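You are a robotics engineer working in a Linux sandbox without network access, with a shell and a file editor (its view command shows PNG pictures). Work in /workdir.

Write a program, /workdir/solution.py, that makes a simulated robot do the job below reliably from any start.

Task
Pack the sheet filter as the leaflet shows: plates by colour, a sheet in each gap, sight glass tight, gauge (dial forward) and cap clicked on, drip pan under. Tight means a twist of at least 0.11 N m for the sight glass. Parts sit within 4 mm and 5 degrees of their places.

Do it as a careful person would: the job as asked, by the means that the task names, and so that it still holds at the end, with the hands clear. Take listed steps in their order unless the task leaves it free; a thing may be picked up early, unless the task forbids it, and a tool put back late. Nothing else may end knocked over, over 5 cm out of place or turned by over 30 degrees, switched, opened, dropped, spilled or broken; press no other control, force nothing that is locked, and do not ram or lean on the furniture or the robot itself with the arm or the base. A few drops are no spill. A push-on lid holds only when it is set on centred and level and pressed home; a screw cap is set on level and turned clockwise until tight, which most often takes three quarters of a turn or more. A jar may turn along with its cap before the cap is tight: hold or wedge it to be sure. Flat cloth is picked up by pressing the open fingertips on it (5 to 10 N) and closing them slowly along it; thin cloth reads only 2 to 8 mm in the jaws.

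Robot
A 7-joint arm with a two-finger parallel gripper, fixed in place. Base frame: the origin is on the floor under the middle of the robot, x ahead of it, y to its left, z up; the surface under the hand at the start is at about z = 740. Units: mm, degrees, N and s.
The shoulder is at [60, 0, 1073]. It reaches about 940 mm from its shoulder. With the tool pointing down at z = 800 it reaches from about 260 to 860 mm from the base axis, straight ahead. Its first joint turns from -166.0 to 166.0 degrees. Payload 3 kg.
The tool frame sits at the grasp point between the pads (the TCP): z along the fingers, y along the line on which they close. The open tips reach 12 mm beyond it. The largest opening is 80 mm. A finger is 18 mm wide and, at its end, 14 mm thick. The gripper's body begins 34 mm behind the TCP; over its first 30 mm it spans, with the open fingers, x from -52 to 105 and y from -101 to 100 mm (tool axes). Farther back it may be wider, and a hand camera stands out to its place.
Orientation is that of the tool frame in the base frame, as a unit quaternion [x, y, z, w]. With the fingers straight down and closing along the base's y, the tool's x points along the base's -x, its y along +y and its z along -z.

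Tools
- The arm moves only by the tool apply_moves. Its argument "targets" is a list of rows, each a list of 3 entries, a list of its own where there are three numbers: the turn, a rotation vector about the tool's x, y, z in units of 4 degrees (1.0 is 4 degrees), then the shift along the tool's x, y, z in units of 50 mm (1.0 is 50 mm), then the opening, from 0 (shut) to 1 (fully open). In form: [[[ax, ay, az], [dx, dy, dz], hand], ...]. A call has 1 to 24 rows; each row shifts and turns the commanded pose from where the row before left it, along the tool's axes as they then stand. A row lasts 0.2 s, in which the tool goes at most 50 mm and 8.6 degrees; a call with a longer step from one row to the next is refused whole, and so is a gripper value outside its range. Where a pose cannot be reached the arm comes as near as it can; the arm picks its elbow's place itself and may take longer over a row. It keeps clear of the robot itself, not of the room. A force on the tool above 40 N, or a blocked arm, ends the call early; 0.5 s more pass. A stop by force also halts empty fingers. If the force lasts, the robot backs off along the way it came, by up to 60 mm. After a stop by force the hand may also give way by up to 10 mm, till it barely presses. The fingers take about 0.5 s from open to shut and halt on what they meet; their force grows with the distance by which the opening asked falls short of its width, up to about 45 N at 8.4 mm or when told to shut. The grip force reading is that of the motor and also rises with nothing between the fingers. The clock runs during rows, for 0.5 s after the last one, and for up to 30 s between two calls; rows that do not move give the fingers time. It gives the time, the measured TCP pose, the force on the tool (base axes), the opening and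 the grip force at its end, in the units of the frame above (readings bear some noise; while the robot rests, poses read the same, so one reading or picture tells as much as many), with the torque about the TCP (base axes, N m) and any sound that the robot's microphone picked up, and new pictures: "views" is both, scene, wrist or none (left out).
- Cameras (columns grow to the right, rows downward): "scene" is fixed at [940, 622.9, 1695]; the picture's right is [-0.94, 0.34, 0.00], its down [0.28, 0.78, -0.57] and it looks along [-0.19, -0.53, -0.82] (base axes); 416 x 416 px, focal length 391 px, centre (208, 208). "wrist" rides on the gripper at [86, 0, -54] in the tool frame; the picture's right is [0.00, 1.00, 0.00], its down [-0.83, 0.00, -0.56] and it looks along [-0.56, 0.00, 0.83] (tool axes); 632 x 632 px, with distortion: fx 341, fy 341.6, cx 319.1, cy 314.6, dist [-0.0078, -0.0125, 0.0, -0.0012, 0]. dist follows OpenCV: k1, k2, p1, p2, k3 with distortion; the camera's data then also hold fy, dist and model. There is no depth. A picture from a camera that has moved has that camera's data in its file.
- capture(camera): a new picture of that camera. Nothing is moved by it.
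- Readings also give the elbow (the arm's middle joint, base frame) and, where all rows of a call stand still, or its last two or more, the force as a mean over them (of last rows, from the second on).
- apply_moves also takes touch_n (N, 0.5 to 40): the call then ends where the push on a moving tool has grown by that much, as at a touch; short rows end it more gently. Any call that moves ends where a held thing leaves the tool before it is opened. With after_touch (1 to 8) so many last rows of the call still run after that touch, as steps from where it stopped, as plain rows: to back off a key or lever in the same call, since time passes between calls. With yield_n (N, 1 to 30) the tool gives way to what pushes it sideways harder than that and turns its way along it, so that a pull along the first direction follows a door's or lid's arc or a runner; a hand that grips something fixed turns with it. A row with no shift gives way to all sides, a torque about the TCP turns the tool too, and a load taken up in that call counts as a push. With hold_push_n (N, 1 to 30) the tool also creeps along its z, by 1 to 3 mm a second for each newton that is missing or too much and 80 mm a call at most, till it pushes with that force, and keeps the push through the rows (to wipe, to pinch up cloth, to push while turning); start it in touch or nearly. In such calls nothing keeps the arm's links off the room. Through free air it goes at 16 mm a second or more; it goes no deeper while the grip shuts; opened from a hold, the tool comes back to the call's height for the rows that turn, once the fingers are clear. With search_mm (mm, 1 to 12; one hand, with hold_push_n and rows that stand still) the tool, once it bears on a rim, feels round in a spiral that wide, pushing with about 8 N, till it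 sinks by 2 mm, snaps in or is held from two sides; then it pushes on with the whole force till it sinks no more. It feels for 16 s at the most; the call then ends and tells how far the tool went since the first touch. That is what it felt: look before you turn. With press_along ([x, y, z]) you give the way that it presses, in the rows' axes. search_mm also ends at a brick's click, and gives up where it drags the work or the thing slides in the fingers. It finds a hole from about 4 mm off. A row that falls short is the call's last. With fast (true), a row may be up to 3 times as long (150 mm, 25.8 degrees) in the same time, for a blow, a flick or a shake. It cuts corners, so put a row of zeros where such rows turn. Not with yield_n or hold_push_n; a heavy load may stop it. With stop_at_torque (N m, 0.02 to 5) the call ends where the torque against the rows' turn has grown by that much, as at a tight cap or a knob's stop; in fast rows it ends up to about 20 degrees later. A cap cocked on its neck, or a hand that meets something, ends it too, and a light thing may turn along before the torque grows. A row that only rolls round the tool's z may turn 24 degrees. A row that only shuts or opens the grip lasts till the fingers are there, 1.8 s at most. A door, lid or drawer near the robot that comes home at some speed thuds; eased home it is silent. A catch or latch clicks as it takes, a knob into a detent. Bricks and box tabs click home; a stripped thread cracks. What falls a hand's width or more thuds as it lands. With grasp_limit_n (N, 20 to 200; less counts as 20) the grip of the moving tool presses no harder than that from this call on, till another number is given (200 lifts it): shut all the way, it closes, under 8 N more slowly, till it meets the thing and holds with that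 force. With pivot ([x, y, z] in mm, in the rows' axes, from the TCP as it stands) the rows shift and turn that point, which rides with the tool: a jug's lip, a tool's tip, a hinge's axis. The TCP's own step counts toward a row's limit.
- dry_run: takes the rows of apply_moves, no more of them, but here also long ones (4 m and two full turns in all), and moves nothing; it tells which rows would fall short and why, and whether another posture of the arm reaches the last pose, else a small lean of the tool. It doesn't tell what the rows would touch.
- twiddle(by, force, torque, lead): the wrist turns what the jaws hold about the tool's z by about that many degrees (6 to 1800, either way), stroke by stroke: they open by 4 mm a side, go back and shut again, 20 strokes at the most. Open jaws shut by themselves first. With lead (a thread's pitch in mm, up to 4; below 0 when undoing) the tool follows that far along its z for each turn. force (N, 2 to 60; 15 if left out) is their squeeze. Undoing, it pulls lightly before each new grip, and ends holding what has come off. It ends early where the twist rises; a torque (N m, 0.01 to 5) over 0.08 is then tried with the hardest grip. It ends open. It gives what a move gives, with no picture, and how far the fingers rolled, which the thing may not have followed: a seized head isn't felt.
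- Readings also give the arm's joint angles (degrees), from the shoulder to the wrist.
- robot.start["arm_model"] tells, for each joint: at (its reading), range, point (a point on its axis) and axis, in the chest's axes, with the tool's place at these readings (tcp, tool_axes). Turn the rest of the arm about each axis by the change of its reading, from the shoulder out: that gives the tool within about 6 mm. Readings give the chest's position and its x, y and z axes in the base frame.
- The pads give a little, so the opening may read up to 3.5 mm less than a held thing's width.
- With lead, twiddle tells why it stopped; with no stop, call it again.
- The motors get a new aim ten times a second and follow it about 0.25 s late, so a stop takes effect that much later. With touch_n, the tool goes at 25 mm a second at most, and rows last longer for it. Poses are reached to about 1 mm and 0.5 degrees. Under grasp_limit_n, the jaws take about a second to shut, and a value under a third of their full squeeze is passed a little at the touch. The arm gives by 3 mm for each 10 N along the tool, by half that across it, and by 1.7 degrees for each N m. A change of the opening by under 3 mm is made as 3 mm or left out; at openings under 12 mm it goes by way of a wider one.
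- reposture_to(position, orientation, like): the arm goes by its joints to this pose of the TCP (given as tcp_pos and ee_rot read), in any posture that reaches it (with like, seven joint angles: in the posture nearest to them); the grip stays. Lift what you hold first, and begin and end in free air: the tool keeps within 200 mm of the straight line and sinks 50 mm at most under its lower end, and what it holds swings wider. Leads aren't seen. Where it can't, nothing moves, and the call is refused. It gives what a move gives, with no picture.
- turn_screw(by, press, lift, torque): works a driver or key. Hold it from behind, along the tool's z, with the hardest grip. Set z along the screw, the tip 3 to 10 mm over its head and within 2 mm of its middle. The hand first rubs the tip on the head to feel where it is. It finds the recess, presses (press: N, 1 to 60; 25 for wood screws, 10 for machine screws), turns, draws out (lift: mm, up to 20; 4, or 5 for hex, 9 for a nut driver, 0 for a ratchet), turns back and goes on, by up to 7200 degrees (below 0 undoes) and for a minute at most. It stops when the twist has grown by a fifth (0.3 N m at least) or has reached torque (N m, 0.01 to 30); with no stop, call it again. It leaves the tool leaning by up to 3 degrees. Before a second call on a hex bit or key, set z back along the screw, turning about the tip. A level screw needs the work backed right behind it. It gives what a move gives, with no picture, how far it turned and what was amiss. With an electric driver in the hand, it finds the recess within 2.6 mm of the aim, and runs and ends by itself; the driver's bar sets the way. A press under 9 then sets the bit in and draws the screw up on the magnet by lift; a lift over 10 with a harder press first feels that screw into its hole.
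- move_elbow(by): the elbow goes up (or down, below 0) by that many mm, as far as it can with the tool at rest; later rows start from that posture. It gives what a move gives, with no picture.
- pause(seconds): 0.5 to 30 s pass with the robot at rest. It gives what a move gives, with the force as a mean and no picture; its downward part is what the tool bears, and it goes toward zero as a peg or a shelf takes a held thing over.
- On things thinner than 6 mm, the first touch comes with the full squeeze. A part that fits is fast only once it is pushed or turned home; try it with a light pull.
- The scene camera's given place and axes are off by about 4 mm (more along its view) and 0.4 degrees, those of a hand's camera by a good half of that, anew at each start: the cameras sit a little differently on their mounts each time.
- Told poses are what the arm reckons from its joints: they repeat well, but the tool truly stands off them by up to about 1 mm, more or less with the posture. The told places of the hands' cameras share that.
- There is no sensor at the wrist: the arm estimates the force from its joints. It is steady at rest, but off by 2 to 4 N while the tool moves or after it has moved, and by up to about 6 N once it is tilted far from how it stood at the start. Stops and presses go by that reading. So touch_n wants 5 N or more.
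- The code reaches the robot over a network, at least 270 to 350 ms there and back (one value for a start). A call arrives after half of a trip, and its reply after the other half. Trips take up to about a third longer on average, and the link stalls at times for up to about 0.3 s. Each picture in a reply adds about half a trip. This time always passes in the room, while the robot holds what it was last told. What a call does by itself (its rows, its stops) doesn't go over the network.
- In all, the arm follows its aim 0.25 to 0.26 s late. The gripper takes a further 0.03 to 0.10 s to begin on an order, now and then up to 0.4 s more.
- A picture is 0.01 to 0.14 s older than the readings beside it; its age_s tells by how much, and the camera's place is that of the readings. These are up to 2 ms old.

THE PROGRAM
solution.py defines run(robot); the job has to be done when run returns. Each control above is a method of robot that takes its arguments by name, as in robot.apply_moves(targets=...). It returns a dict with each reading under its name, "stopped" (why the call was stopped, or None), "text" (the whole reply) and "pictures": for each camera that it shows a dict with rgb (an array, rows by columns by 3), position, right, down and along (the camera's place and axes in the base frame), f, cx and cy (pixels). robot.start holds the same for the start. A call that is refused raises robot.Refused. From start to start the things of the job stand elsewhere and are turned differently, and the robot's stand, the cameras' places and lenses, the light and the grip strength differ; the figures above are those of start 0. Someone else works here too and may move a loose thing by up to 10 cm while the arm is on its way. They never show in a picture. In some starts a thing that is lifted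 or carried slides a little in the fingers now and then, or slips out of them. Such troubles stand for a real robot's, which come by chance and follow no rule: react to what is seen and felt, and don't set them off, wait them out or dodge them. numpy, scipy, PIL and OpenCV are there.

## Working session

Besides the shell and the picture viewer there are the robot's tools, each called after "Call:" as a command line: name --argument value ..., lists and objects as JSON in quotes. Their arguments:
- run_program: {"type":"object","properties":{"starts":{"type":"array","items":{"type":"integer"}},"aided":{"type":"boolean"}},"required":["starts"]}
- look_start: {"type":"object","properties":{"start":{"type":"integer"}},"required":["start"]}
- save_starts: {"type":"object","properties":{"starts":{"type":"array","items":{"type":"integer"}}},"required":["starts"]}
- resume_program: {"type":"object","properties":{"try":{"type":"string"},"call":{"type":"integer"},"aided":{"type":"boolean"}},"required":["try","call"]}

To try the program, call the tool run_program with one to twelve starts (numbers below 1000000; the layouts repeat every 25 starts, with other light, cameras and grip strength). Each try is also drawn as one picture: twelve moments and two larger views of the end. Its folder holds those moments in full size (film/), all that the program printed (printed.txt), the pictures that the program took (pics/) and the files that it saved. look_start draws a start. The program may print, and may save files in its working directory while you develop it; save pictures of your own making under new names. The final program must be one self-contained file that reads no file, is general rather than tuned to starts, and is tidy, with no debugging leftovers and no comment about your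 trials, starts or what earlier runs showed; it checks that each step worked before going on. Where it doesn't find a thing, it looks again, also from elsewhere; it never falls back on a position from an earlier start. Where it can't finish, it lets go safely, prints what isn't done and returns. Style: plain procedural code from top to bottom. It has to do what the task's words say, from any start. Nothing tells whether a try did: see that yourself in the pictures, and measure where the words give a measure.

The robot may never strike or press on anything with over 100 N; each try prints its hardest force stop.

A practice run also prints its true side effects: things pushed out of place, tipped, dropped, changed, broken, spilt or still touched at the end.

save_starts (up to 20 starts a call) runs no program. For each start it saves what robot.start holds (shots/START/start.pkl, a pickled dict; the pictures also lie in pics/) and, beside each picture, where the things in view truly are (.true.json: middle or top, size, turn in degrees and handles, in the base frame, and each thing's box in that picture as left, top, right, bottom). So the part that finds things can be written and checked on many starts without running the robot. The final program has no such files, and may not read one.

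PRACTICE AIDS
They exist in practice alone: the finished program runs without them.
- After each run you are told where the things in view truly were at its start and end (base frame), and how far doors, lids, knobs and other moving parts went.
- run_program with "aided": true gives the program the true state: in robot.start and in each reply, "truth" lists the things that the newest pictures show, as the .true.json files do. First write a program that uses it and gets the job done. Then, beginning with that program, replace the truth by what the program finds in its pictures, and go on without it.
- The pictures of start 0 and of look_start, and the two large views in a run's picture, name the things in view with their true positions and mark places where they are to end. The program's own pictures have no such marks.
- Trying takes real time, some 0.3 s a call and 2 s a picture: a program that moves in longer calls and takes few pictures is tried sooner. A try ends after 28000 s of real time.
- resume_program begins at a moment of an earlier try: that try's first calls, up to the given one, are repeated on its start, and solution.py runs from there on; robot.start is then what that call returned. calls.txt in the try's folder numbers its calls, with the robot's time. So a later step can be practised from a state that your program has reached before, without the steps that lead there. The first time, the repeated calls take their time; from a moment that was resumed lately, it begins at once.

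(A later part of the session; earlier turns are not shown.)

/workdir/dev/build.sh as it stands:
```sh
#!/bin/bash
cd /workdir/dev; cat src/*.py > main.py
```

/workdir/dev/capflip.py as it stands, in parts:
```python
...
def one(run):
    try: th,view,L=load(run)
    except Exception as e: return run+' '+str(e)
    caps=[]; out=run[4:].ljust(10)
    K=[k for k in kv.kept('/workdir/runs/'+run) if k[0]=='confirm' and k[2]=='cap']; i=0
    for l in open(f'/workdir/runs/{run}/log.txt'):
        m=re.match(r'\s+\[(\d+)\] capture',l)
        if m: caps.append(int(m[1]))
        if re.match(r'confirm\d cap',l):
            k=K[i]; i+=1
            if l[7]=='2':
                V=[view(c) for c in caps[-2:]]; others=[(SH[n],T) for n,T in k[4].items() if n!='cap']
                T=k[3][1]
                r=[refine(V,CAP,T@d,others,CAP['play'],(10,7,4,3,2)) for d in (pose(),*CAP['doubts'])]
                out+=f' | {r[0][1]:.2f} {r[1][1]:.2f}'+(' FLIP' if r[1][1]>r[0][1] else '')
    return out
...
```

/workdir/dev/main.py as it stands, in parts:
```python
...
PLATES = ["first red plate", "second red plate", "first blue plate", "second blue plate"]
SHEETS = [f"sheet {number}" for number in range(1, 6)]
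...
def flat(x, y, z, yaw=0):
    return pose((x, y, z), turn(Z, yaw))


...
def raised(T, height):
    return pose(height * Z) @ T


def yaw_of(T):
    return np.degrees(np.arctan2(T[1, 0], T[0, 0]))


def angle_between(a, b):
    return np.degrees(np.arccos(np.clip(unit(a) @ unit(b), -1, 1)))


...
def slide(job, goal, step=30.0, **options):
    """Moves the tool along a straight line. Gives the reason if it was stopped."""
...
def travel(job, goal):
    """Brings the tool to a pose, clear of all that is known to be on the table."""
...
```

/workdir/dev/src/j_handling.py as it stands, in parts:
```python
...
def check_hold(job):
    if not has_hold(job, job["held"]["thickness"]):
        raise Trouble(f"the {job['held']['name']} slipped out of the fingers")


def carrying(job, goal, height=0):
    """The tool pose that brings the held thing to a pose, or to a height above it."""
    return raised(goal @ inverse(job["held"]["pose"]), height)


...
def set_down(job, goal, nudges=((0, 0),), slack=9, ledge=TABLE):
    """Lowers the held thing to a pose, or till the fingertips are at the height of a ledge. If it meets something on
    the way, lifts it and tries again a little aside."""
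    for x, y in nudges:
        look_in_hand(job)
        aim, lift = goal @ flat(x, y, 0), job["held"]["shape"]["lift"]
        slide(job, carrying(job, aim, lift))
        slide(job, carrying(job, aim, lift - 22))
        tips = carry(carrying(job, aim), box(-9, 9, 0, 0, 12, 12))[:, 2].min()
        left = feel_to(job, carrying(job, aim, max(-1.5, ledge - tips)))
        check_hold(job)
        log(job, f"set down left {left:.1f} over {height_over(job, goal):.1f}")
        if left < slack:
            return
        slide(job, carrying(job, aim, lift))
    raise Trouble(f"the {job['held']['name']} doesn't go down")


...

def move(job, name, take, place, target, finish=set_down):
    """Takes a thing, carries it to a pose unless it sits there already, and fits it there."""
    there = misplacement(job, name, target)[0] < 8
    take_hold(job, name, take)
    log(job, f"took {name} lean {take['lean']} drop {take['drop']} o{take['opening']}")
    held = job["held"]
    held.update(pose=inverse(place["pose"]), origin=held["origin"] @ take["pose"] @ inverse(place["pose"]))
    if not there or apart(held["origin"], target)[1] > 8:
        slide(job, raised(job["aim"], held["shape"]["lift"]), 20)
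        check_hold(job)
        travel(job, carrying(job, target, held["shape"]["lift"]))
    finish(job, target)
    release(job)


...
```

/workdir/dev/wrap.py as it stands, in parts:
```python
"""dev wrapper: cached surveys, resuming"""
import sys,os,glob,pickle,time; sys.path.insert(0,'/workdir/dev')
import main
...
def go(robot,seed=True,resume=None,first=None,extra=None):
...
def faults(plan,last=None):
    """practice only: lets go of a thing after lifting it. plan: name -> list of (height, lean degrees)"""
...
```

View /workdir/view/a.png

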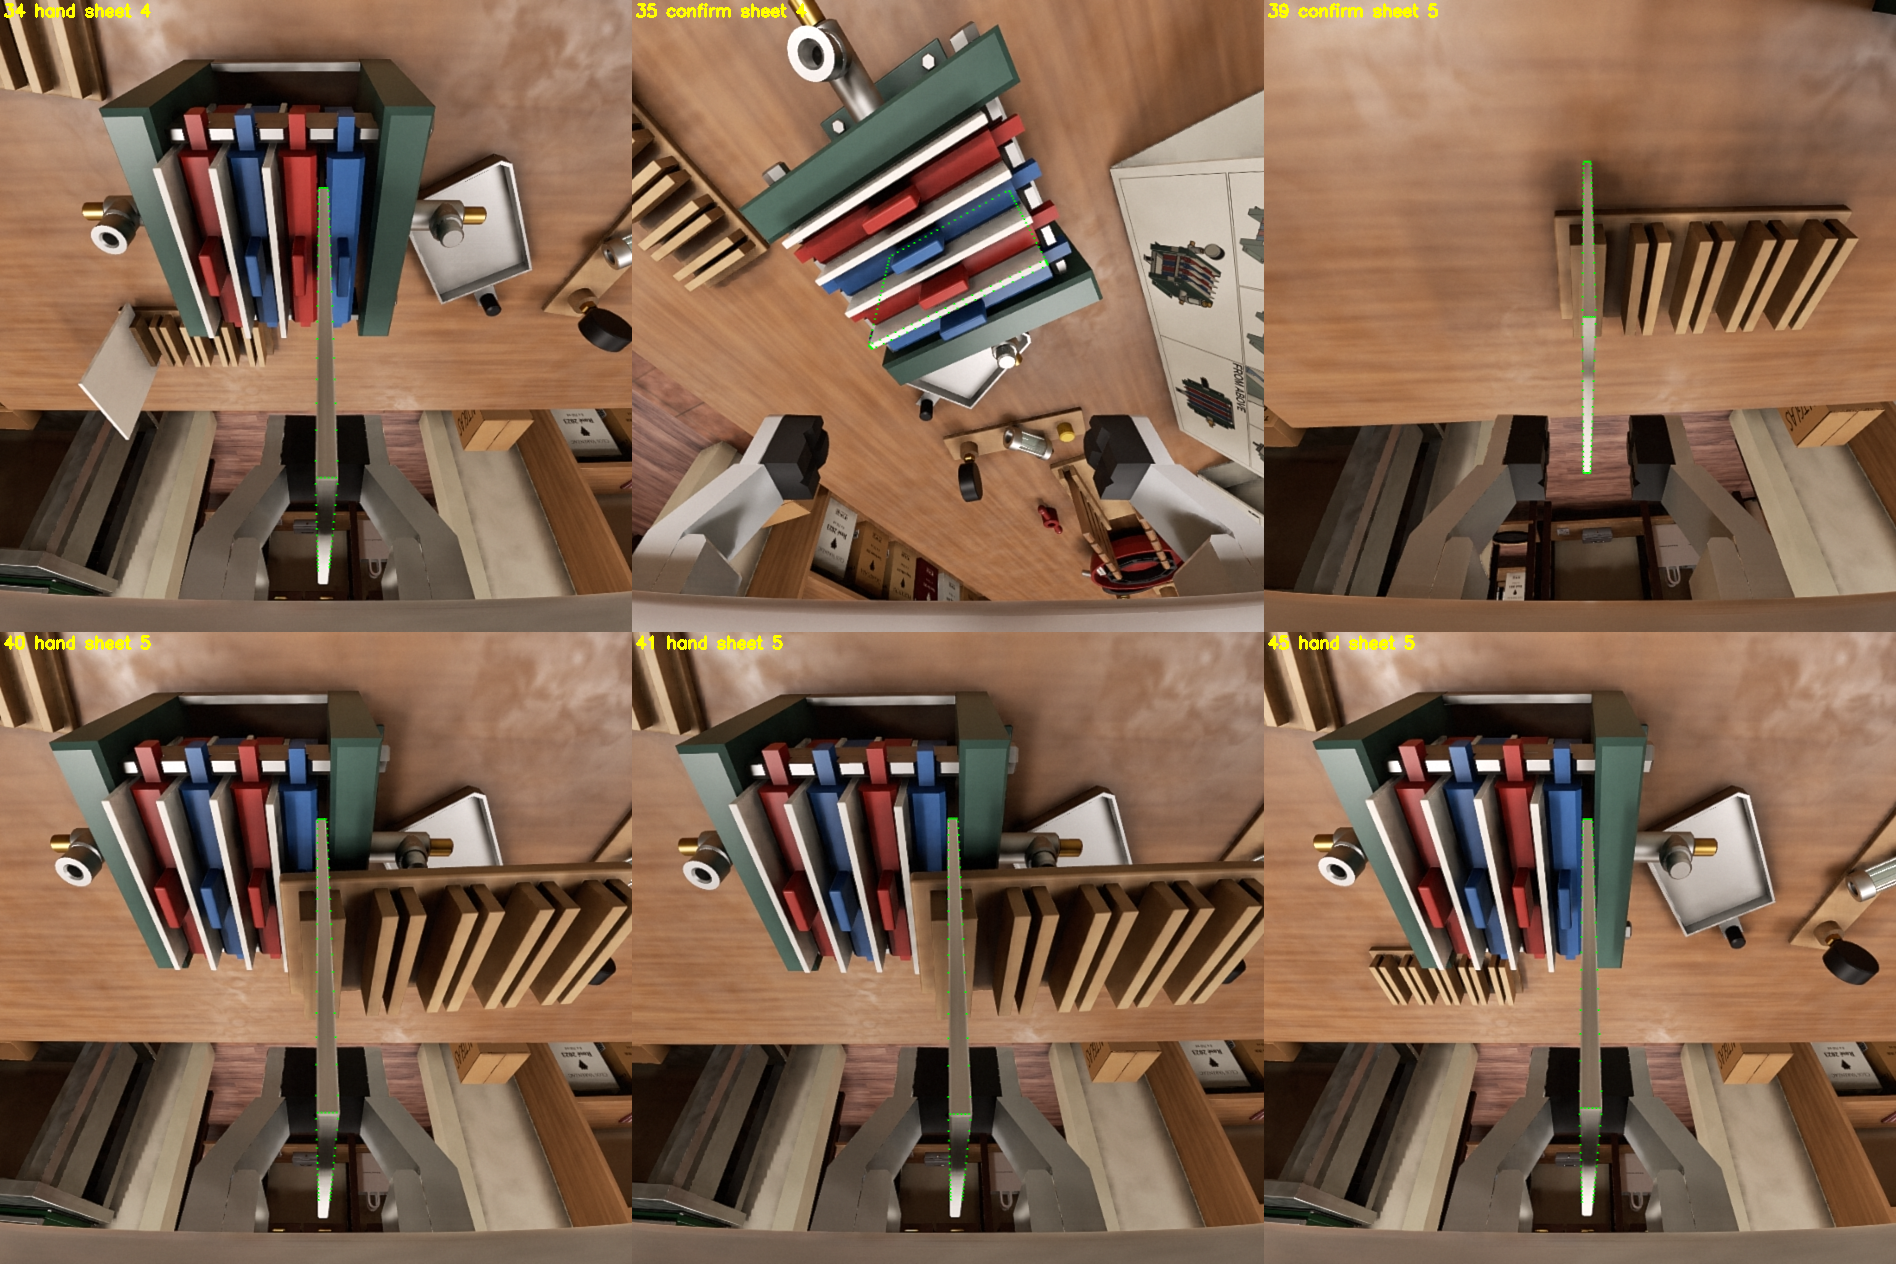

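```bash
cd /workdir; cat dev/src/i_grips.py; grep -n "def square_up" -A28 dev/src/*.py | cut -d: -f3- | cut -d- -f3- | head -5; cat dev/src/h_survey.py
```

```text
# ---------------------------------------------------------------- choosing grips

def drawn_back(tools, distance=50):
    return tools @ pose(-distance * Z)


def way_out(job, tools, distance, aside):
    """Tool poses drawn back along the fingers. Where the hand is in under the filter's rails, it steps away from them
    on the first 17 mm, by no more than aside."""
    back, front = drawn_back(tools, distance), on_filter(job, 0, -140, 0)
    depth = (tools[..., :3, 3] - front[:3, 3]) @ front[:3, 1]
    back[..., :3, 3] -= min(1, distance / 17) * np.clip(depth, 0, aside)[..., None] * front[:3, 1]
    return back


def hindrance(job, tools):
    """An added cost for tool poses like those on the way to which the hand has met something."""
    body = [(0, 100, -60, 1), (0, -100, -60, 1), (0, 0, 0, 1)]
    return sum(150 * (np.abs((tools - tool) @ np.transpose(body)).max((1, 2)) < 25) for tool in job["hindered"])


def rate_grips(job, name, T, grips, placing=False, need=1.0):
    """For each family of grips that the arm can make on a thing at a pose: the least cost, and the grip."""
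    shape, best = job["things"][name][0], {}
    if not grips:
        return best
    tools = T @ np.array([grip["pose"] for grip in grips])
    tilt = np.degrees(np.arccos(np.clip(-tools[:, 2, 2], -1, 1)))
    openings = np.array([grip["thickness"] + shape["release"] if placing else grip["opening"] for grip in grips])
    lifted, bother = raised(tools, shape["lift"]), 0.6 * tilt + hindrance(job, tools)
    tools[:, 2, 3] += [placing * grip["drop"] for grip in grips]
    paths = np.stack([tools, drawn_back(tools, 25), drawn_back(tools), lifted], 1)
    for opening in np.unique(openings[tilt < 70]):
        some = np.flatnonzero((openings == opening) & (tilt < 70))
        for k, cost in zip(some, rate_paths(job, paths[some], opening, (name,), need)[:, -1]):
            family, cost = grips[k]["family"] or id(grips[k]), cost + bother[k] + grips[k]["cost"] / 2
            if cost < best.get(family, (np.inf,))[0]:
                best[family] = cost, grips[k]
    return best


def link(taking, placing):
    """The cheapest way to take a thing and place it without changing the hold: cost, first grip and second grip."""
    return min(((taking[family][0] + placing[family][0], taking[family][1], placing[family][1])
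                for family in taking if family in placing), key=lambda way: way[0], default=(np.inf, None, None))


def free_stands(job, name):
    """Poses in which a thing can be set down on bare table between the other things, within easy reach."""
    shape, others = job["things"][name][0], others_than(job, name)
    known = [carry(T, other["corners"] * (other is not LEAFLET))[:, :2] for other, T in job["things"].values()]
    hull = ConvexHull(np.vstack(known + [on_filter(job, 0, PAN_ENTRY - 60, 0)[:2, 3]])).equations
    spots = carry(on_filter(job, 0, 0, 0), np.mgrid[-500:500:15, -400:400:15, 5:6].reshape(3, -1).T)
    spots = spots[(spots[:, :2] @ hull[:, :2].T + hull[:, 2] < -20).all(1)]
    room = np.minimum(distance_to(others, spots), distance_to(others, spots + 80 * Z))
    reach = np.linalg.norm((spots - job["arm"]["point"][0])[:, :2], axis=1)
    chosen = []
    for k in np.argsort(0.15 * np.abs(reach - 560) - room):
        roomy = room[k] > min(shape["radius"], 65)
        if roomy and len(chosen) < 6 and all(np.linalg.norm(spots[k] - spot) > 90 for spot in chosen):
            chosen.append(spots[k])
    stands = [flat(*spot[:2], TABLE, yaw) @ pose(-carry(rest, shape["middle"]) * (1, 1, 0)) @ rest
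              for spot in chosen for rest, span in shape["stands"] for yaw in range(0, span, 45)]
    return [T for T in stands if distance_to(others, carry(T, shape["at"])).min() > 6]


def square_up(job, name):
    """Settles what no picture can tell: a lying glass's roll, and which way round a plate or a sheet is. A thing
    that seems to sink into the table is raised."""
    shape, T = job["things"][name]
    if name in PLATES + SHEETS:
        T = facing_front(job, T)
    if shape is PAN:
        T = flat(*T[:2, 3], TABLE, yaw_of(T))
    if shape is GLASS and angle_between(T[:3, 2], Z) > 20:
        level = unit(np.cross(Z, T[:3, 2]))
        T = pose(T[:3, 3], np.c_[level, np.cross(T[:3, 2], level), T[:3, 2]])
    job["things"][name] = shape, raised(T, max(0, TABLE - carry(T, shape["corners"])[:, 2].min()))


def plan_move(job, name, goal, most_lean=180):
    """The next move of a thing towards its goal: its cost, the grips to take and to place it, and where it is placed.

    Where one hold won't do, the thing is first set down on the table, twice at the most."""
    square_up(job, name)
    shape, T = job["things"][name]
    here = rate_grips(job, name, T, shape["grips"])
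    there = rate_grips(job, name, goal, [grip for grip in shape["grips"] if grip["lean"] <= most_lean], True)
    ways = [(*link(here, there), goal)]
    for stops in (1, 2):
        if min(way[0] for way in ways) < 150 * stops or not (here and there):
            break
        grips = [grip for grip in shape["grips"] if stops == 2 or grip["family"] or id(grip) in here.keys() | there]
        stands = free_stands(job, name)
        rated = [rate_grips(job, name, stand, grips, need=2) for stand in stands]
        last = [link(some, there)[0] for some in rated]
        for stand, some, finish in zip(stands, rated, last):
            cost, take, place = link(here, some)
            if take and stops == 2:
                finish = min(link(some, other)[0] + rest + 40 for other, rest in zip(rated, last))
            ways.append((cost + finish + 40, take, place, stand))
    log(job, f"plan {name}: direct {ways[0][0]:.0f} best {min(w[0] for w in ways):.0f} of {len(ways)} here {len(here)} there {len(there)}")
    return min(ways, key=lambda way: way[0])


def ease_of(job, name, wanted):
    """How many ways there are to take a thing. The wanted ones count most, and those that lack some room a little."""
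    shape, T = job["things"][name]
    return sum(weight * (20 if family in wanted else 1) for need, weight in ((2, 1), (-8, 0.2), (-25, 0.04))
               for family in rate_grips(job, name, T, shape["grips"], need=need))


def openness(job, name):
    """How clear of the others a thing lies, and how well within the arm's reach."""
    reach = np.linalg.norm((middle_of(job, name) - job["arm"]["point"][0])[:2])
    return min(gap_round(job, [name]), 20) - 0.1 * abs(reach - 480)


def on_top_of(job, base):
    """The names of a thing and of those that lie or stand on it."""
    shape, T = job["things"][base]
    return [base] + [name for name in job["things"] if name != base and "holder" in shape
                     and (np.abs(carry(inverse(T), middle_of(job, name))) < shape["corners"].max(0))[:2].all()]


def shifted(job, names, shift):
    """The job as it would be with some things shifted."""
    return job | dict(things={name: (shape, pose(shift * (name in names)) @ T)
                              for name, (shape, T) in job["things"].items()})


def gap_round(job, names):
    points = np.vstack([carry(T, shape["at"]) for shape, T in map(job["things"].get, names)])
    return distance_to(others_than(job, *names), points).min()


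def pad_grips(job, name):
    """Ways to press the nearly shut fingers on a thing from above."""
    shape, T = job["things"][name]
    pads = carry(T, np.reshape(shape.get("pads", []), (-1, 3)))
    if shape is not PAN:
        pads = pads[distance_to([(shape, T)], pads + 3 * Z) > 2]
    grips = [make_grip(pad + tip_depth(lean) * Z, turn(Z, yaw_of(T)) @ way, lean, 0, PAD_OPENING, 70 + 0.6 * lean)
             for pad in pads for way in ways_round(15) for lean in (0, 4, 8, 15, 30, 45)]
    return [grip | dict(pose=inverse(T) @ grip["pose"]) for grip in grips]


def plan_drags(job, base):
    """The ways in which a thing can be drawn along the table, each as a grip and a shift.

    A holder stays within 40 mm of where it was found."""
    names, grips, ways = on_top_of(job, base), pad_grips(job, base), []
    if not grips:
        return ways
    shape, T = job["things"][base]
    home = job["homes"].setdefault(base, T) if "holder" in shape else T
    tools, gap = T @ np.array([grip["pose"] for grip in grips]), min(4, gap_round(job, names) - 1)
    first = rate_paths(job, np.stack([drawn_back(tools), tools], 1), PAD_OPENING, (base,))[:, -1]
    first += [grip["cost"] for grip in grips]
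    some = np.flatnonzero(np.isfinite(first))
    for way in ways_round(30) if len(some) else ():
        shift = (home - T)[:3, 3] * (1, 1, 0) + 40 * way
        if all(gap_round(shifted(job, names, share * shift), names) > gap for share in (0.3, 0.6, 1)):
            ends = pose(shift) @ tools[some]
            paths = np.stack([pose(shift / 2) @ tools[some], ends, drawn_back(ends)], 1)
            cost = first[some] + rate_paths(job, paths, PAD_OPENING, names)[:, -1]
            if np.isfinite(cost.min()):
                ways.append((grips[some[cost.argmin()]], shift))
    return ways
def square_up(job, name):

    that seems to sink into the table is raised."""
    shape, T = job["things"][name]



# ---------------------------------------------------------------- finding the things

def others_than(job, *names):
    return [thing for name, thing in job["things"].items() if name not in names]


def middle_of(job, name):
    shape, T = job["things"][name]
    return carry(T, shape["middle"])


def on_filter(job, x, y, z, yaw=0):
    return job["things"]["filter"][1] @ flat(x, y, z, yaw)


def facing_front(job, T):
    """Of the two poses that a thing which looks the same from both ends may have, the one that faces as the filter."""
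    return T @ flat(0, 0, 0, 180 * (angle_between(T[:3, 0], on_filter(job, 0, 0, 0)[:3, 0]) > 90))


def look_round(job, target, distances, bearings, pitch=65, name=None):
    return [look_at(job, target, distances, bearing, pitch, name) for bearing in bearings]


def calibrate(job, views, T, reaches):
    """Fits the filter's pose together with the hand camera's seat on its mount."""
    T, _ = refine(views, FILTER, T, others_than(job, "filter"), FILTER["play"], reaches,
                  camera_play=(3, 3, 5, 0.4, 0.4, 0.4))
    job["correction"] = inverse(views[0]["told"]) @ views[0]["eye"]
    job["things"]["filter"] = FILTER, T


def find_filter(job):
    """Sweeps the table from high up, then looks at the filter from three sides. Gives these three pictures.

    Which end is which shows in the gauge's socket and the sight glass's stud."""
    views, foot = [], job["arm"]["point"][0] * (1, 1, 0) + TABLE * Z
    for bearings in ((30, 0, -30), (-60, 60), (90, -90), (45, 15, -15, -45)):
        views += [look_at(job, foot + 600 * turn(Z, bearing)[:, 0], (500, 560), pitch=68) for bearing in bearings]
        rating, T = search(views, FILTER, foot + 400 * X, 750, [])
        if rating < 0.12:
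            continue
        views += look_round(job, carry(T, 80 * Z), (330, 380, 430), (0, -75, 75))
        calibrate(job, views, search(views[-3:], FILTER, T[:3, 3], 60, [])[1], (12, 8, 6, 4, 3, 2, 2))
        ways = [fit(views[-3:], FILTER, on_filter(job, 0, 0, 0, yaw), []) for yaw in (0, 180)]
        ports = [refine(views[-3:], PORTS, T, [(FILTER, T)], (0.3, 0.3, 0.3, 0, 0, 0.1), (3, 2))[1] for _, T in ways]
        rating, T = ways[np.argmax(ports)]
        note(job, f"filter", rating, T)
        log(job, f"ports {ports[0]:.2f} {ports[1]:.2f}")
        if rating > 0.25 and abs(ports[0] - ports[1]) > 0.1:
            calibrate(job, views, T, (4, 3, 2, 2))
            return views[-3:]
    raise Trouble("the filter is not to be seen")


def find(job, name, shape, views, centre, reach):
    """Searches the pictures for a thing. If it isn't in them, looks again from elsewhere and searches more widely."""
    others, close = others_than(job, name), (230, 280, 350, 430, 480)
    rating, T = search(views, shape, centre, reach, others)
    for attempt in range(3):
        note(job, name, rating, T)
        if rating > 0.33:
            break
        if attempt == 0:
            fresh = look_round(job, centre if rating < 0.15 else carry(T, shape["middle"]), close, (-60, 0, 60), 75)
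        else:
            reach += 150
            fresh = [view for way in ways_round(120) for view in look_round(
                job, centre + 0.4 * reach * turn(Z, 60 * attempt) @ way, close[2:], (-30, 30))]
        rating, T = best_of([(rating, T), search(fresh, shape, centre, reach, others, 20)])
    if rating < 0.25:
        raise Trouble(f"the {name} is not to be seen")
    job["things"][name] = shape, T


def find_row(job, row, names, views, centre):
    """Finds a holder with its flat things."""
    find(job, names[0], row, views, centre, 450)
    T = job["things"][names[0]][1]
    for name, (shape, place) in zip(names, row["parts"]):
        job["homes"][name] = facing_front(job, T @ place)
        job["things"][name] = shape, job["homes"][name]


def survey(job):
    """Finds the filter, what stands round it and the parts. The hand stays high until the tall things are known."""
    views = find_filter(job)
    inlet_side, outlet_side = on_filter(job, -250, 0, 40)[:3, 3], on_filter(job, 320, 0, 0)[:3, 3]
    views += look_round(job, inlet_side, (430, 480), (0,)) + look_round(job, outlet_side, (450, 500), (0, -50, 50))
    with suppress(Trouble):
        find(job, "leaflet", LEAFLET, views, middle_of(job, "filter"), 550)
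    find_row(job, PLATE_ROW, ["plate holder"] + PLATES, views, inlet_side)
    find_row(job, SHEET_ROW, ["sheet holder"] + SHEETS, views, inlet_side)
    find(job, "drip pan", PAN, views, outlet_side, 450)
    with suppress(Trouble):
        find(job, "stave rack", RACK, views[-3:], outlet_side, 380)
    job["floor"] = TABLE + 100

    views += [look_at(job, on_filter(job, x, 0, 110)[:3, 3], (200, 240, 290), bearing, pitch)
              for x, bearing, pitch in ((60, 60, 45), (0, 0, 80), (-60, -60, 45))]
    calibrate(job, views, on_filter(job, 0, 0, 0), (4, 3, 2, 2))
    note(job, "filter", *fit(views, FILTER, on_filter(job, 0, 0, 0), others_than(job, "filter")))
    views = views[4:7] + look_round(job, outlet_side, (280, 330, 380), (-60, 0, 60), 70)
    for name, shape in (("gauge", GAUGE), ("sight glass", GLASS), ("board", BOARD)):
        find(job, name, shape, views, outlet_side, 230)
    job["things"]["board"] = BOARD, facing_front(job, job["things"]["board"][1])
    rating, T = search(views, CAP, outlet_side, 230, others_than(job))
    note(job, "cap", rating, T)
    if rating > 0.2:
        job["things"]["cap"] = CAP, T
    job["floor"] = TABLE
```

```bash
cd /workdir; cat > /tmp/e1.py <<'EOF'
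import sys; sys.path.insert(0,'/workdir/dev'); from ed import *
sub('''        slide(job, carrying(job, aim, lift - 22))
''','''        slide(job, carrying(job, aim, lift - 8))
''')
sub('''def move(job, name, take, place, target, finish=set_down):
''','''def lift_out(job):
    """Lifts the held thing. One that leans in its slot is first set upright, or it would jam and take the holder along."""
    held, origin = job["held"], job["held"]["origin"]
    if held["name"] in PLATES + SHEETS and 0.5 < angle_between(origin[:3, 2], Z) < 5:
        held["origin"] = flat(*origin[:3, 3], yaw_of(origin))
        slide(job, carrying(job, held["origin"]))
    slide(job, raised(job["aim"], held["shape"]["lift"]), 20)
    check_hold(job)


def move(job, name, take, place, target, finish=set_down):
''')
sub('''        slide(job, raised(job["aim"], held["shape"]["lift"]), 20)
        check_hold(job)
        travel(''','''        lift_out(job)
        travel(''')
EOF
python3 /tmp/e1.py; sh dev/build.sh; awk 'length>120' dev/src/j_handling.py | cut -c1-150; cat dev/wrap.py
```

```text
    note(job, f"confirm{len(views)} {name} moved {np.round(apart(seen, T), 1)} colour {colour_share(views, shape, seen, others):.2f}", share, seen)
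    log(job, f"in hand {held['name']} {share:.2f} {(c := inverse(view['tool']) @ T @ inverse(held['pose']))[:3, 3].round(1)} {rotation_vector(c[:3, :3
    """Lifts the held thing. One that leans in its slot is first set upright, or it would jam and take the holder along."""
"""dev wrapper: cached surveys, resuming"""
import sys,os,glob,pickle,time; sys.path.insert(0,'/workdir/dev')
import main
from rec import Rec,read
real=main.survey; real_fit=main.fit_part
def go(robot,seed=True,resume=None,first=None,extra=None):
    t=time.time(); rec=Rec(robot)
    def survey(job):
        s=os.getcwd().split('start')[-1].split('_')[0]; f=f'/workdir/dev/surveys/{s}.pkl'
        if resume:
            import ov,kv
            path='/workdir/runs/'+resume[0]; th=[k for k in kv.kept(path) if k[1]<=resume[1]][-1][4]
            job['correction']=pickle.load(open(path+'/survey.pkl','rb'))[1]; job['things']={k:(ov.SH[k],T) for k,T in th.items()}; job['floor']=740
            job['reply']=[r for n,k,r in read(path) if not isinstance(r,str) and 'joint angles' in r and r['t']<=robot.start['t']][-1]
            job['aim']=main.tool_pose(job); job['hand']=main.width(job)/80
        elif seed and os.path.exists(f):
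            import ov
            th,job['correction']=pickle.load(open(f,'rb')); job['things']={k:(ov.SH[k],T) for k,T in th.items()}; job['floor']=740
        else: real(job)
        for g in ([] if resume else [f])+['survey.pkl']: pickle.dump(({k:v[1] for k,v in job['things'].items()},job['correction']),open(g,'wb'))
        for n in main.PLATES+main.SHEETS: job['homes'].setdefault(n,job['things'][n][1])
        if extra: extra(job)
    state=dict(on=first is None)
    def fit_part(job,name):
        state['on']|=name==first
        if state['on']: real_fit(job,name)
    if resume:
        rec.start=read('/workdir/runs/'+resume[0])[0][2]; rec.f=open('log.pkl','wb'); pickle.dump(('start',{},rec.start),rec.f)
    main.survey=survey; main.fit_part=fit_part
    main.run(rec); import resource; print(round(time.time()-t),"s",resource.getrusage(0).ru_maxrss//1024,"MB")
def faults(plan,last=None):
    """practice only: lets go of a thing after lifting it. plan: name -> list of (height, lean degrees)"""
    TH=main.take_hold
    def take_hold(job,name,grip):
        TH(job,name,grip)
        if plan.get(name):
            h,*more=plan[name].pop(0); main.slide(job,main.raised(job['aim'],h),20)
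            if more: more[0](job)
            main.log(job,'FAULT',name,h); main.set_opening(job,grip['thickness']+8); main.set_opening(job,0)
    main.take_hold=take_hold
    global real_fit
    F=real_fit
    def fit(job,name):
        F(job,name)
        if name==last: raise main.Trouble('practice ends')
    real_fit=fit
def topple(x,y,yaw,axis,deg,height):
    def act(job):
        h=job['held']; S=h['shape']
        if 'cap' in h['name']: main.slide(job,main.raised(job['aim'],20))
        T=main.on_filter(job,x,y,height,yaw)@main.pose(axes=main.turn(axis,deg))@main.pose(-S['middle'])
        best=min([(main.rate_paths(job,[[main.carrying(job,T@main.flat(0,0,0,a))]],30)[0,0],a) for a in ((0,180) if 'cap' not in h['name'] else range(0,360,30))])
        main.travel(job,main.carrying(job,T@main.flat(0,0,0,best[1])))
    return act
def tip_cap(deg,height):
    def act(job):
        h=job['held']; S=h['shape']; main.slide(job,main.raised(job['aim'],20))
        c=[main.on_filter(job,x,y,height,yaw)@main.pose(axes=main.turn(main.X,deg))@main.flat(0,0,0,a)@main.pose(-S['middle'])
           for x,y in ((170,-170),(230,-170),(260,-120),(100,-190)) for yaw in range(0,360,45) for a in range(0,360,30)]
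        cost=main.rate_paths(job,[[main.carrying(job,T)] for T in c],30,need=5)[:,0]
        main.travel(job,main.carrying(job,c[cost.argmin()]))
    return act
```

```bash
cd /workdir; for d in runs/0[2-5]*_start*; do n=$(echo $d | cut -c6-8); [ "$n" = "053" ] && continue; [ -f $d/log.txt ] && grep -H -B3 "TROUBLE.*slipped" $d/log.txt | grep -E "left the tool|TROUBLE" | sed 's/stopped in/ /; s/the commanded.*//; s/q \[.*\]//; s/\/log.txt//; s/runs\///' | cut -c1-170; done | head -120
```

```text
020_start5-  [54] 100.3 apply n8  [336.0, -312.6, 944.9] F [0.9, 1.2, -0.1] w 0.0 33.3    row 5: the held thing left the tool; 
020_start5:TROUBLE the second blue plate slipped out of the fingers
022_start0:TROUBLE the gauge slipped out of the fingers
025_start29-  [70] 172.5 apply n8  [431.5, -66.8, 945.9] F [0.2, -0.7, 0.8] w 0.0 30.5    row 5: the held thing left the tool; 
025_start29:TROUBLE the first blue plate slipped out of the fingers
025_start30-  [117] 268.6 apply n8  [477.7, -548.7, 962.8] F [1.3, 1.2, -1.1] w 0.0 24.9    row 6: the held thing left the tool; 
025_start30:TROUBLE the sheet 2 slipped out of the fingers
025_start33-  [54] 138.8 apply n8  [520.5, -130.5, 961.4] F [-0.1, -0.7, 0.1] w 0.0 21.6    row 6: the held thing left the tool; 
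025_start33:TROUBLE the second red plate slipped out of the fingers
027_start78-  [89] 206.3 apply n8  [448.2, -60.3, 937.1] F [0.8, 0.8, -1.0] w 0.0 23.9    row 4: the held thing left the tool; 
027_start78:TROUBLE the second blue plate slipped out of the fingers
028_start39-  [283] 636.0 apply n3  [323.5, -533.8, 802.0] F [-0.7, -1.6, -1.0] w 0.0 19.1    row 3: the held thing left the tool; 
028_start39:TROUBLE the gauge slipped out of the fingers
029_start36-  [215] 435.1 apply n3  [807.0, -225.4, 801.5] F [1.2, 0.3, -2.5] w 0.0 32.9    row 3: the held thing left the tool; 
029_start36:TROUBLE the drip pan slipped out of the fingers
031_start61-  [237] 458.4 apply n3  [758.5, -209.2, 801.4] F [0.2, 0.7, -1.0] w 0.0 17.2    row 3: the held thing left the tool; 
031_start61:TROUBLE the drip pan slipped out of the fingers
031_start87-  [247] 493.9 apply n3  [791.1, -240.7, 857.4] F [0.4, 1.0, 0.5] w 0.0 23.5    row 3: the held thing left the tool; 
031_start87:TROUBLE the sight glass slipped out of the fingers
032_start1004:TROUBLE the sight glass slipped out of the fingers
032_start1004:TROUBLE the cap slipped out of the fingers
032_start1004:TROUBLE the cap slipped out of the fingers
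032_start1004:TROUBLE the cap slipped out of the fingers
032_start1004:TROUBLE the cap slipped out of the fingers
032_start1006:TROUBLE the sight glass slipped out of the fingers
032_start1006:TROUBLE the cap slipped out of the fingers
032_start1006:TROUBLE the cap slipped out of the fingers
032_start1006:TROUBLE the cap slipped out of the fingers
032_start1006:TROUBLE the cap slipped out of the fingers
032_start1020:TROUBLE the sight glass slipped out of the fingers
032_start1020:TROUBLE the cap slipped out of the fingers
032_start1020:TROUBLE the cap slipped out of the fingers
032_start1020:TROUBLE the cap slipped out of the fingers
032_start1020:TROUBLE the cap slipped out of the fingers
033_start1006:TROUBLE the first red plate slipped out of the fingers
033_start1020:TROUBLE the cap slipped out of the fingers
033_start77:TROUBLE the first red plate slipped out of the fingers
034_start1006:TROUBLE the first red plate slipped out of the fingers
035_start1004:TROUBLE the cap slipped out of the fingers
035_start1020:TROUBLE the cap slipped out of the fingers
036_start1004:TROUBLE the cap slipped out of the fingers
036_start1006:TROUBLE the cap slipped out of the fingers
036_start1020:TROUBLE the cap slipped out of the fingers
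036_start1020-  [161] 397.5 apply n2  [525.1, -284.6, 803.9] F [-1.0, -0.9, -0.1] w 0.0 31.6    row 2: the held thing left the tool; 
036_start1020:TROUBLE the drip pan slipped out of the fingers
037_start1026-  [55] 165.5 apply n8  [521.6, -364.8, 966.8] F [0.2, -0.2, 0.1] w 0.0 19.9    row 6: the held thing left the tool; 
037_start1026:TROUBLE the second red plate slipped out of the fingers
037_start1036-  [39] 140.0 apply n8  [341.3, -487.0, 1007.4] F [-0.2, 1.5, -0.4] w 0.0 34.7    row 8: the held thing left the tool; 
037_start1036:TROUBLE the first red plate slipped out of the fingers
037_start1047-  [331] 629.3 apply n3  [614.1, -267.0, 849.9] F [1.4, 0.2, -0.4] w 0.0 26.5    row 3: the held thing left the tool; 
037_start1047:TROUBLE the sight glass slipped out of the fingers
046_start1051-  [55] 160.5 apply n8  [521.1, -364.7, 928.2] F [-1.6, 0.0, -1.5] w 0.0 24.6    row 4: the held thing left the tool; 
046_start1051:TROUBLE the second red plate slipped out of the fingers
046_start1052-  [107] 257.1 apply n8  [502.9, 125.6, 982.4] F [1.5, 0.5, -2.9] w 0.0 24.7    row 7: the held thing left the tool; 
046_start1052:TROUBLE the sheet 1 slipped out of the fingers
046_start1052-  [290] 606.1 apply n3  [668.8, -246.5, 812.8] F [1.5, 0.5, -0.5] w 0.0 23.6    row 3: the held thing left the tool; 
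046_start1052:TROUBLE the sight glass slipped out of the fingers
046_start1054-  [133] 278.1 apply n11 {'touch_n': 8} [557.7, 84.1, 974.5] F [0.4, -1.2, -0.2] w 0.0 22.4    row 4: the held thing left the tool; 
046_start1054:TROUBLE the sheet 1 slipped out of the fingers
046_start1060-  [304] 695.9 apply n3  [737.4, 379.8, 804.8] F [0.8, 2.9, 0.6] w 0.0 28.0    row 3: the held thing left the tool; 
046_start1060:TROUBLE the drip pan slipped out of the fingers
047_start1068-  [89] 219.3 apply n8  [227.9, -418.7, 927.6] F [0.5, 0.4, -1.3] w 0.0 25.0    row 4: the held thing left the tool; 
047_start1068:TROUBLE the second blue plate slipped out of the fingers
047_start1068-  [110] 257.6 apply n8  [227.3, -419.0, 926.6] F [-1.6, 0.3, 0.3] w 0.0 25.5    row 4: the held thing left the tool; 
047_start1068:TROUBLE the second blue plate slipped out of the fingers
050_start1098-  [51] 165.5 apply n3  [558.9, -447.4, 808.5] F [-0.3, 2.5, 1.1] w 0.0 16.2    row 3: the held thing left the tool; 
050_start1098:TROUBLE the gauge slipped out of the fingers
052_start1100-  [89] 220.8 apply n8  [509.4, -103.4, 927.7] F [1.8, 0.1, 1.5] w 0.0 25.3    row 4: the held thing left the tool; 
052_start1100:TROUBLE the second blue plate slipped out of the fingers
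052_start1122-  [191] 375.1 apply n8  [294.0, -676.3, 965.6] F [1.7, -0.4, 1.1] w 0.0 19.1    row 7: the held thing left the tool; 
052_start1122:TROUBLE the sheet 5 slipped out of the fingers
```

```bash
cd /workdir; cat > /tmp/e2.py <<'EOF'
import sys; sys.path.insert(0,'/workdir/dev'); from ed import *
sub('''"""Lifts the held thing. One that leans in its slot is first set upright, or it would jam and take the holder along."""''',
'''"""Lifts the held thing. One that leans in its slot is first set upright, or it may jam and lift its holder."""''')
EOF
python3 /tmp/e2.py; sh dev/build.sh
cat > solution.py <<'EOF'
import sys; sys.path.insert(0,'/workdir/dev')
from wrap import *
import wrap, numpy as np, main
from main import *
def run(robot):
    rng=np.random.default_rng(int(os.getcwd().split('start')[-1]))
    faults({n:[(float(rng.uniform(70,110)),) for _ in range(2)] for n in ('second blue plate','sheet 5')},'sheet 5')
    go(robot,seed=False)
EOF
```

```text
(no output)
```

Call:
run_program --starts '[1108,1151,1152,1153]'

```text
start 1108: the program ran to its end; ended at 657 s after 321 calls; force stops 0; side effects: none; picture: runs/054_start1108/film.png
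truly, at the start (base frame, mm): inlet plate middle [513.0, -180.0, 813.0], turned 81.0 degrees; outlet plate middle [528.0, -81.0, 813.0], turned 81.0 degrees; inlet plate middle [520.0, -131.0, 813.0], turned 81.0 degrees; outlet plate middle [536.0, -32.0, 813.0], turned 81.0 degrees; filter sheet middle [861.0, -78.0, 810.0], turned 90.0 degrees; filter sheet middle [861.0, -40.0, 810.0], turned 90.0 degrees; filter sheet middle [861.0, -2.0, 810.0], turned 90.0 degrees; filter sheet middle [861.0, 36.0, 810.0], turned 90.0 degrees; filter sheet middle [861.0, 74.0, 810.0], turned 90.0 degrees; drip pan middle [730.0, 328.0, 755.0], turned 121.0 degrees; pressure gauge middle [794.0, 482.0, 790.0], turned 79.0 degrees; sight glass middle [702.0, 502.0, 764.0], turned 120.0 degrees; vent cap middle [650.0, 510.0, 757.0], turned 79.0 degrees; leaflet middle [401.0, 402.0, 873.0], turned 89.0 degrees
truly, at the end (base frame, mm): inlet plate middle [639.0, 97.0, 843.0], turned 90.0 degrees; outlet plate middle [641.0, 122.0, 843.0], turned 90.0 degrees; inlet plate middle [639.0, 149.0, 843.0], turned 90.0 degrees; outlet plate middle [639.0, 173.0, 843.0], turned 90.0 degrees; filter sheet middle [642.0, 186.0, 840.0], turned 90.0 degrees; filter sheet middle [640.0, 161.0, 840.0], turned 90.0 degrees; filter sheet middle [640.0, 135.0, 840.0], turned 90.0 degrees; filter sheet middle [640.0, 109.0, 840.0], turned 90.0 degrees; filter sheet middle [640.0, 83.0, 840.0], turned 90.0 degrees; drip pan middle [730.0, 328.0, 755.0], turned 121.0 degrees; pressure gauge middle [794.0, 482.0, 790.0], turned 79.0 degrees; sight glass middle [702.0, 502.0, 764.0], turned 120.0 degrees; vent cap middle [650.0, 510.0, 757.0], turned 79.0 degrees; leaflet middle [401.0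, 402.0, 873.0], turned 89.0 degrees
Stopped: practice ends. Not done: sheet 5, gauge, sight glass, cap, drip pan.
437 s 276 MB

start 1151: the program ran to its end; ended at 721 s after 352 calls; force stops 0; side effects: none; picture: runs/054_start1151/film.png
truly, at the start (base frame, mm): inlet plate middle [545.0, -409.0, 813.0], turned 118.0 degrees; outlet plate middle [499.0, -321.0, 813.0], turned 118.0 degrees; inlet plate middle [522.0, -365.0, 813.0], turned 118.0 degrees; outlet plate middle [475.0, -277.0, 813.0], turned 118.0 degrees; filter sheet middle [784.0, -366.0, 810.0], turned 120.0 degrees; filter sheet middle [765.0, -333.0, 810.0], turned 120.0 degrees; filter sheet middle [746.0, -299.0, 810.0], turned 120.0 degrees; filter sheet middle [727.0, -266.0, 810.0], turned 120.0 degrees; filter sheet middle [709.0, -233.0, 810.0], turned 120.0 degrees; drip pan middle [745.0, 156.0, 755.0], turned 112.0 degrees; pressure gauge middle [750.0, 375.0, 751.0], turned 69.0 degrees; sight glass middle [699.0, 323.0, 787.0], turned 74.0 degrees; vent cap middle [640.0, 360.0, 757.0], turned 171.0 degrees; plate holder middle [510.0, -343.0, 753.0], turned 118.0 degrees; leaflet middle [426.0, 101.0, 873.0], turned 94.0 degrees
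truly, at the end (base frame, mm): inlet plate middle [640.0, -103.0, 843.0], turned 90.0 degrees; outlet plate middle [639.0, -78.0, 843.0], turned 90.0 degrees; inlet plate middle [640.0, -53.0, 843.0], turned 90.0 degrees; outlet plate middle [398.0, -197.0, 750.0], turned -61.0 degrees; filter sheet middle [784.0, -366.0, 810.0], turned 120.0 degrees; filter sheet middle [765.0, -333.0, 810.0], turned 120.0 degrees; filter sheet middle [746.0, -299.0, 810.0], turned 120.0 degrees; filter sheet middle [727.0, -266.0, 810.0], turned 120.0 degrees; filter sheet middle [709.0, -233.0, 810.0], turned 120.0 degrees; drip pan middle [745.0, 156.0, 755.0], turned 112.0 degrees; pressure gauge middle [750.0, 375.0, 751.0], turned 69.0 degrees; sight glass middle [699.0, 323.0, 787.0], turned 74.0 degrees; vent cap middle [640.0, 360.0, 757.0], turned 171.0 degrees; plate holder middle [510.0, -343.0, 753.0], turned 118.0 degrees
Stopped: there is no way to hold the second blue plate. Not done: second blue plate, sheet 1, sheet 2, sheet 3, sheet 4, sheet 5, gauge, sight glass, cap, drip pan.
431 s 271 MB

start 1152: the program ran to its end; ended at 670 s after 322 calls; force stops 0; side effects: none; picture: runs/054_start1152/film.png
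truly, at the start (base frame, mm): inlet plate middle [793.0, 357.0, 813.0], turned -90.0 degrees; outlet plate middle [794.0, 257.0, 813.0], turned -90.0 degrees; inlet plate middle [793.0, 307.0, 813.0], turned -90.0 degrees; outlet plate middle [794.0, 207.0, 813.0], turned -90.0 degrees; filter sheet middle [496.0, 279.0, 810.0], turned -98.0 degrees; filter sheet middle [491.0, 242.0, 810.0], turned -98.0 degrees; filter sheet middle [486.0, 204.0, 810.0], turned -98.0 degrees; filter sheet middle [481.0, 166.0, 810.0], turned -98.0 degrees; filter sheet middle [476.0, 129.0, 810.0], turned -98.0 degrees; drip pan middle [636.0, -99.0, 755.0], turned -95.0 degrees; pressure gauge middle [607.0, -215.0, 790.0], turned -108.0 degrees; sight glass middle [701.0, -240.0, 764.0], turned -13.0 degrees; vent cap middle [747.0, -261.0, 757.0], turned -108.0 degrees
truly, at the end (base frame, mm): inlet plate middle [660.0, 103.0, 843.0], turned -90.0 degrees; outlet plate middle [661.0, 78.0, 843.0], turned -90.0 degrees; inlet plate middle [662.0, 51.0, 843.0], turned -90.0 degrees; outlet plate middle [662.0, 26.0, 843.0], turned -90.0 degrees; filter sheet middle [661.0, 117.0, 840.0], turned -90.0 degrees; filter sheet middle [661.0, 91.0, 840.0], turned -90.0 degrees; filter sheet middle [661.0, 65.0, 840.0], turned -90.0 degrees; filter sheet middle [661.0, 40.0, 840.0], turned -90.0 degrees; filter sheet middle [661.0, 14.0, 840.0], turned -90.0 degrees; drip pan middle [636.0, -99.0, 755.0], turned -95.0 degrees; pressure gauge middle [607.0, -215.0, 790.0], turned -108.0 degrees; sight glass middle [701.0, -240.0, 764.0], turned -13.0 degrees; vent cap middle [747.0, -261.0, 757.0], turned -108.0 degrees
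Stopped: practice ends. Not done: sheet 5, gauge, sight glass, cap, drip pan.
444 s 272 MB

start 1153: the program ran to its end; ended at 675 s after 321 calls; force stops 0; side effects: none; picture: runs/054_start1153/film.png
truly, at the start (base frame, mm): inlet plate middle [402.0, -203.0, 813.0], turned 72.0 degrees; outlet plate middle [433.0, -108.0, 813.0], turned 72.0 degrees; inlet plate middle [417.0, -156.0, 813.0], turned 72.0 degrees; outlet plate middle [448.0, -61.0, 813.0], turned 72.0 degrees; filter sheet middle [594.0, -229.0, 810.0], turned 55.0 degrees; filter sheet middle [616.0, -198.0, 810.0], turned 55.0 degrees; filter sheet middle [638.0, -167.0, 810.0], turned 55.0 degrees; filter sheet middle [660.0, -136.0, 810.0], turned 55.0 degrees; filter sheet middle [682.0, -105.0, 810.0], turned 55.0 degrees; drip pan middle [550.0, 316.0, 755.0], turned 110.0 degrees; pressure gauge middle [607.0, 497.0, 790.0], turned 101.0 degrees; sight glass middle [524.0, 492.0, 764.0], turned -58.0 degrees; vent cap middle [463.0, 470.0, 757.0], turned 101.0 degrees; leaflet middle [310.0, 383.0, 873.0], turned 91.0 degrees
truly, at the end (base frame, mm): inlet plate middle [540.0, 97.0, 843.0], turned 90.0 degrees; outlet plate middle [539.0, 123.0, 843.0], turned 90.0 degrees; inlet plate middle [539.0, 149.0, 843.0], turned 90.0 degrees; outlet plate middle [539.0, 174.0, 843.0], turned 90.0 degrees; filter sheet middle [540.0, 83.0, 840.0], turned 90.0 degrees; filter sheet middle [540.0, 110.0, 840.0], turned 90.0 degrees; filter sheet middle [540.0, 136.0, 840.0], turned 90.0 degrees; filter sheet middle [541.0, 161.0, 840.0], turned 90.0 degrees; filter sheet middle [541.0, 186.0, 840.0], turned 90.0 degrees; drip pan middle [550.0, 316.0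, 755.0], turned 110.0 degrees; pressure gauge middle [607.0, 497.0, 790.0], turned 101.0 degrees; sight glass middle [524.0, 492.0, 764.0], turned -58.0 degrees; vent cap middle [463.0, 470.0, 757.0], turned 101.0 degrees
Stopped: practice ends. Not done: sheet 5, gauge, sight glass, cap, drip pan.
445 s 271 MB
```

```bash
cd /workdir; grep -v "^  \[" runs/054_start1151/log.txt | sed -n '/FAULT/,$p' | cut -c1-150 | head -70
```

```text
FAULT second blue plate 100.07063690284488
took second blue plate lean 0 drop 0 o30
TROUBLE the second blue plate slipped out of the fingers
confirm2 second blue plate moved [1.5 2. ] colour 0.00 0.19 [-212.4  164.   250. ] yaw 29.6 tilt 1.1
second blue plate 0.81 [-197.6  168.5   37.8] yaw -150.8 tilt 108.7
confirm2 second blue plate moved [2.4 3.2] colour 0.96 0.83 [-198.8  168.1   35.8] yaw -151.3 tilt 105.4
off 282.7 163.4
plan second blue plate: direct inf best inf of 1 here 0 there 33
room: drag ['second blue plate'] [20. 35.  0.] lean 30
confirm2 second blue plate moved [6.  3.6] colour 0.62 0.14 [-177.   197.1   36.6] yaw 20.4 tilt 104.3
second blue plate 0.72 [-188.2  176.9   10.5] yaw -142.8 tilt 91.2
confirm2 second blue plate moved [0.5 0.7] colour 0.86 0.92 [-187.8  176.9   10.2] yaw -136.5 tilt 90.5
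off 284.8 160.6
plan second blue plate: direct inf best inf of 1 here 0 there 33
room: drag ['second blue plate'] [-0. 40.  0.] lean 30
confirm2 second blue plate moved [7.4 0.8] colour 0.87 0.88 [-186.8  210.2    8.7] yaw 156.8 tilt 89.8
off 309.4 93.0
plan second blue plate: direct inf best inf of 1 here 0 there 33
room: drag ['second blue plate'] [ 20. -35.   0.] lean 30
confirm2 second blue plate moved [1.4 0.3] colour 0.74 0.85 [-167.   175.5    9. ] yaw -3.0 tilt 89.7
off 272.0 93.1
plan second blue plate: direct inf best inf of 1 here 0 there 33
room: drag ['second blue plate'] [-20.  35.   0.] lean 30
confirm2 second blue plate moved [2.1 0.6] colour 0.83 0.86 [-186.8  208.4    8.4] yaw 9.6 tilt 89.5
off 308.8 93.0
plan second blue plate: direct inf best inf of 1 here 0 there 33
room: drag ['second blue plate'] [ 20. -35.   0.] lean 30
confirm2 second blue plate moved [1.5 0.6] colour 0.73 0.87 [-168.   174.3    8.9] yaw -78.3 tilt 90.1
off 272.3 93.5
plan second blue plate: direct inf best inf of 1 here 0 there 33
room: drag ['second blue plate'] [-20.  35.   0.] lean 30
confirm2 second blue plate moved [3.9 0.4] colour 0.84 0.88 [-186.4  206.6    8.7] yaw 12.1 tilt 89.7
off 307.1 93.2
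plan second blue plate: direct inf best inf of 1 here 0 there 33
room: drag ['second blue plate'] [ 20. -35.   0.] lean 30
confirm2 second blue plate moved [1.2 0.6] colour 0.73 0.87 [-166.5  172.1    9.5] yaw -123.9 tilt 90.3
off 269.8 159.9
plan second blue plate: direct inf best inf of 1 here 0 there 33
room: drag ['second blue plate'] [-20.  35.   0.] lean 30
confirm2 second blue plate moved [2.7 0.8] colour 0.86 0.88 [-184.8  204.4    8.6] yaw -169.6 tilt 89.5
off 304.3 92.9
plan second blue plate: direct inf best inf of 1 here 0 there 33
room: drag ['second blue plate'] [ 20. -35.   0.] lean 30
confirm2 second blue plate moved [6.4 0.9] colour 0.71 0.88 [-167.8  175.9    9.8] yaw -148.8 tilt 90.2
off 273.5 159.8
TROUBLE again: the second blue plate slipped out of the fingers
plan second blue plate: direct inf best inf of 1 here 0 there 33
room: drag ['second blue plate'] [-20.  35.   0.] lean 30
confirm2 second blue plate moved [1.7 0.4] colour 0.89 0.90 [-187.7  209.9    8.7] yaw 141.0 tilt 89.9
off 310.7 93.4
plan second blue plate: direct inf best inf of 1 here 0 there 33
TROUBLE there is no way to hold the second blue plate
confirm2 second blue plate moved [1.1 0.3] colour 0.84 0.86 [-187.6  209.9    9. ] yaw 16.5 tilt 89.6
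off 310.6 93.2
plan second blue plate: direct inf best inf of 1 here 0 there 33
TROUBLE there is no way to hold the second blue plate
confirm2 second blue plate moved [1.2 0.2] colour 0.85 0.87 [-187.6  210.1    8.8] yaw -12.3 tilt 89.7
off 310.7 93.2
plan second blue plate: direct inf best inf of 1 here 0 there 33
TROUBLE there is no way to hold the second blue plate
confirm2 second blue plate moved [1.4 0.1] colour 0.83 0.88 [-187.9  210.     8.8] yaw -5.4 tilt 89.7
off 310.8 93.2
plan second blue plate: direct inf best inf of 1 here 0 there 33
TROUBLE there is no way to hold the second blue plate
confirm2 second blue plate moved [1.3 0.2] colour 0.84 0.88 [-187.8  209.9    8.7] yaw -41.1 tilt 89.9
off 310.7 93.3
plan second blue plate: direct inf best inf of 1 here 0 there 33
TROUBLE there is no way to hold the second blue plate
confirm2 second blue plate moved [1.5 0.2] colour 0.83 0.88 [-187.8  210.     8.7] yaw -3.1 tilt 89.7
off 310.8 93.2
```

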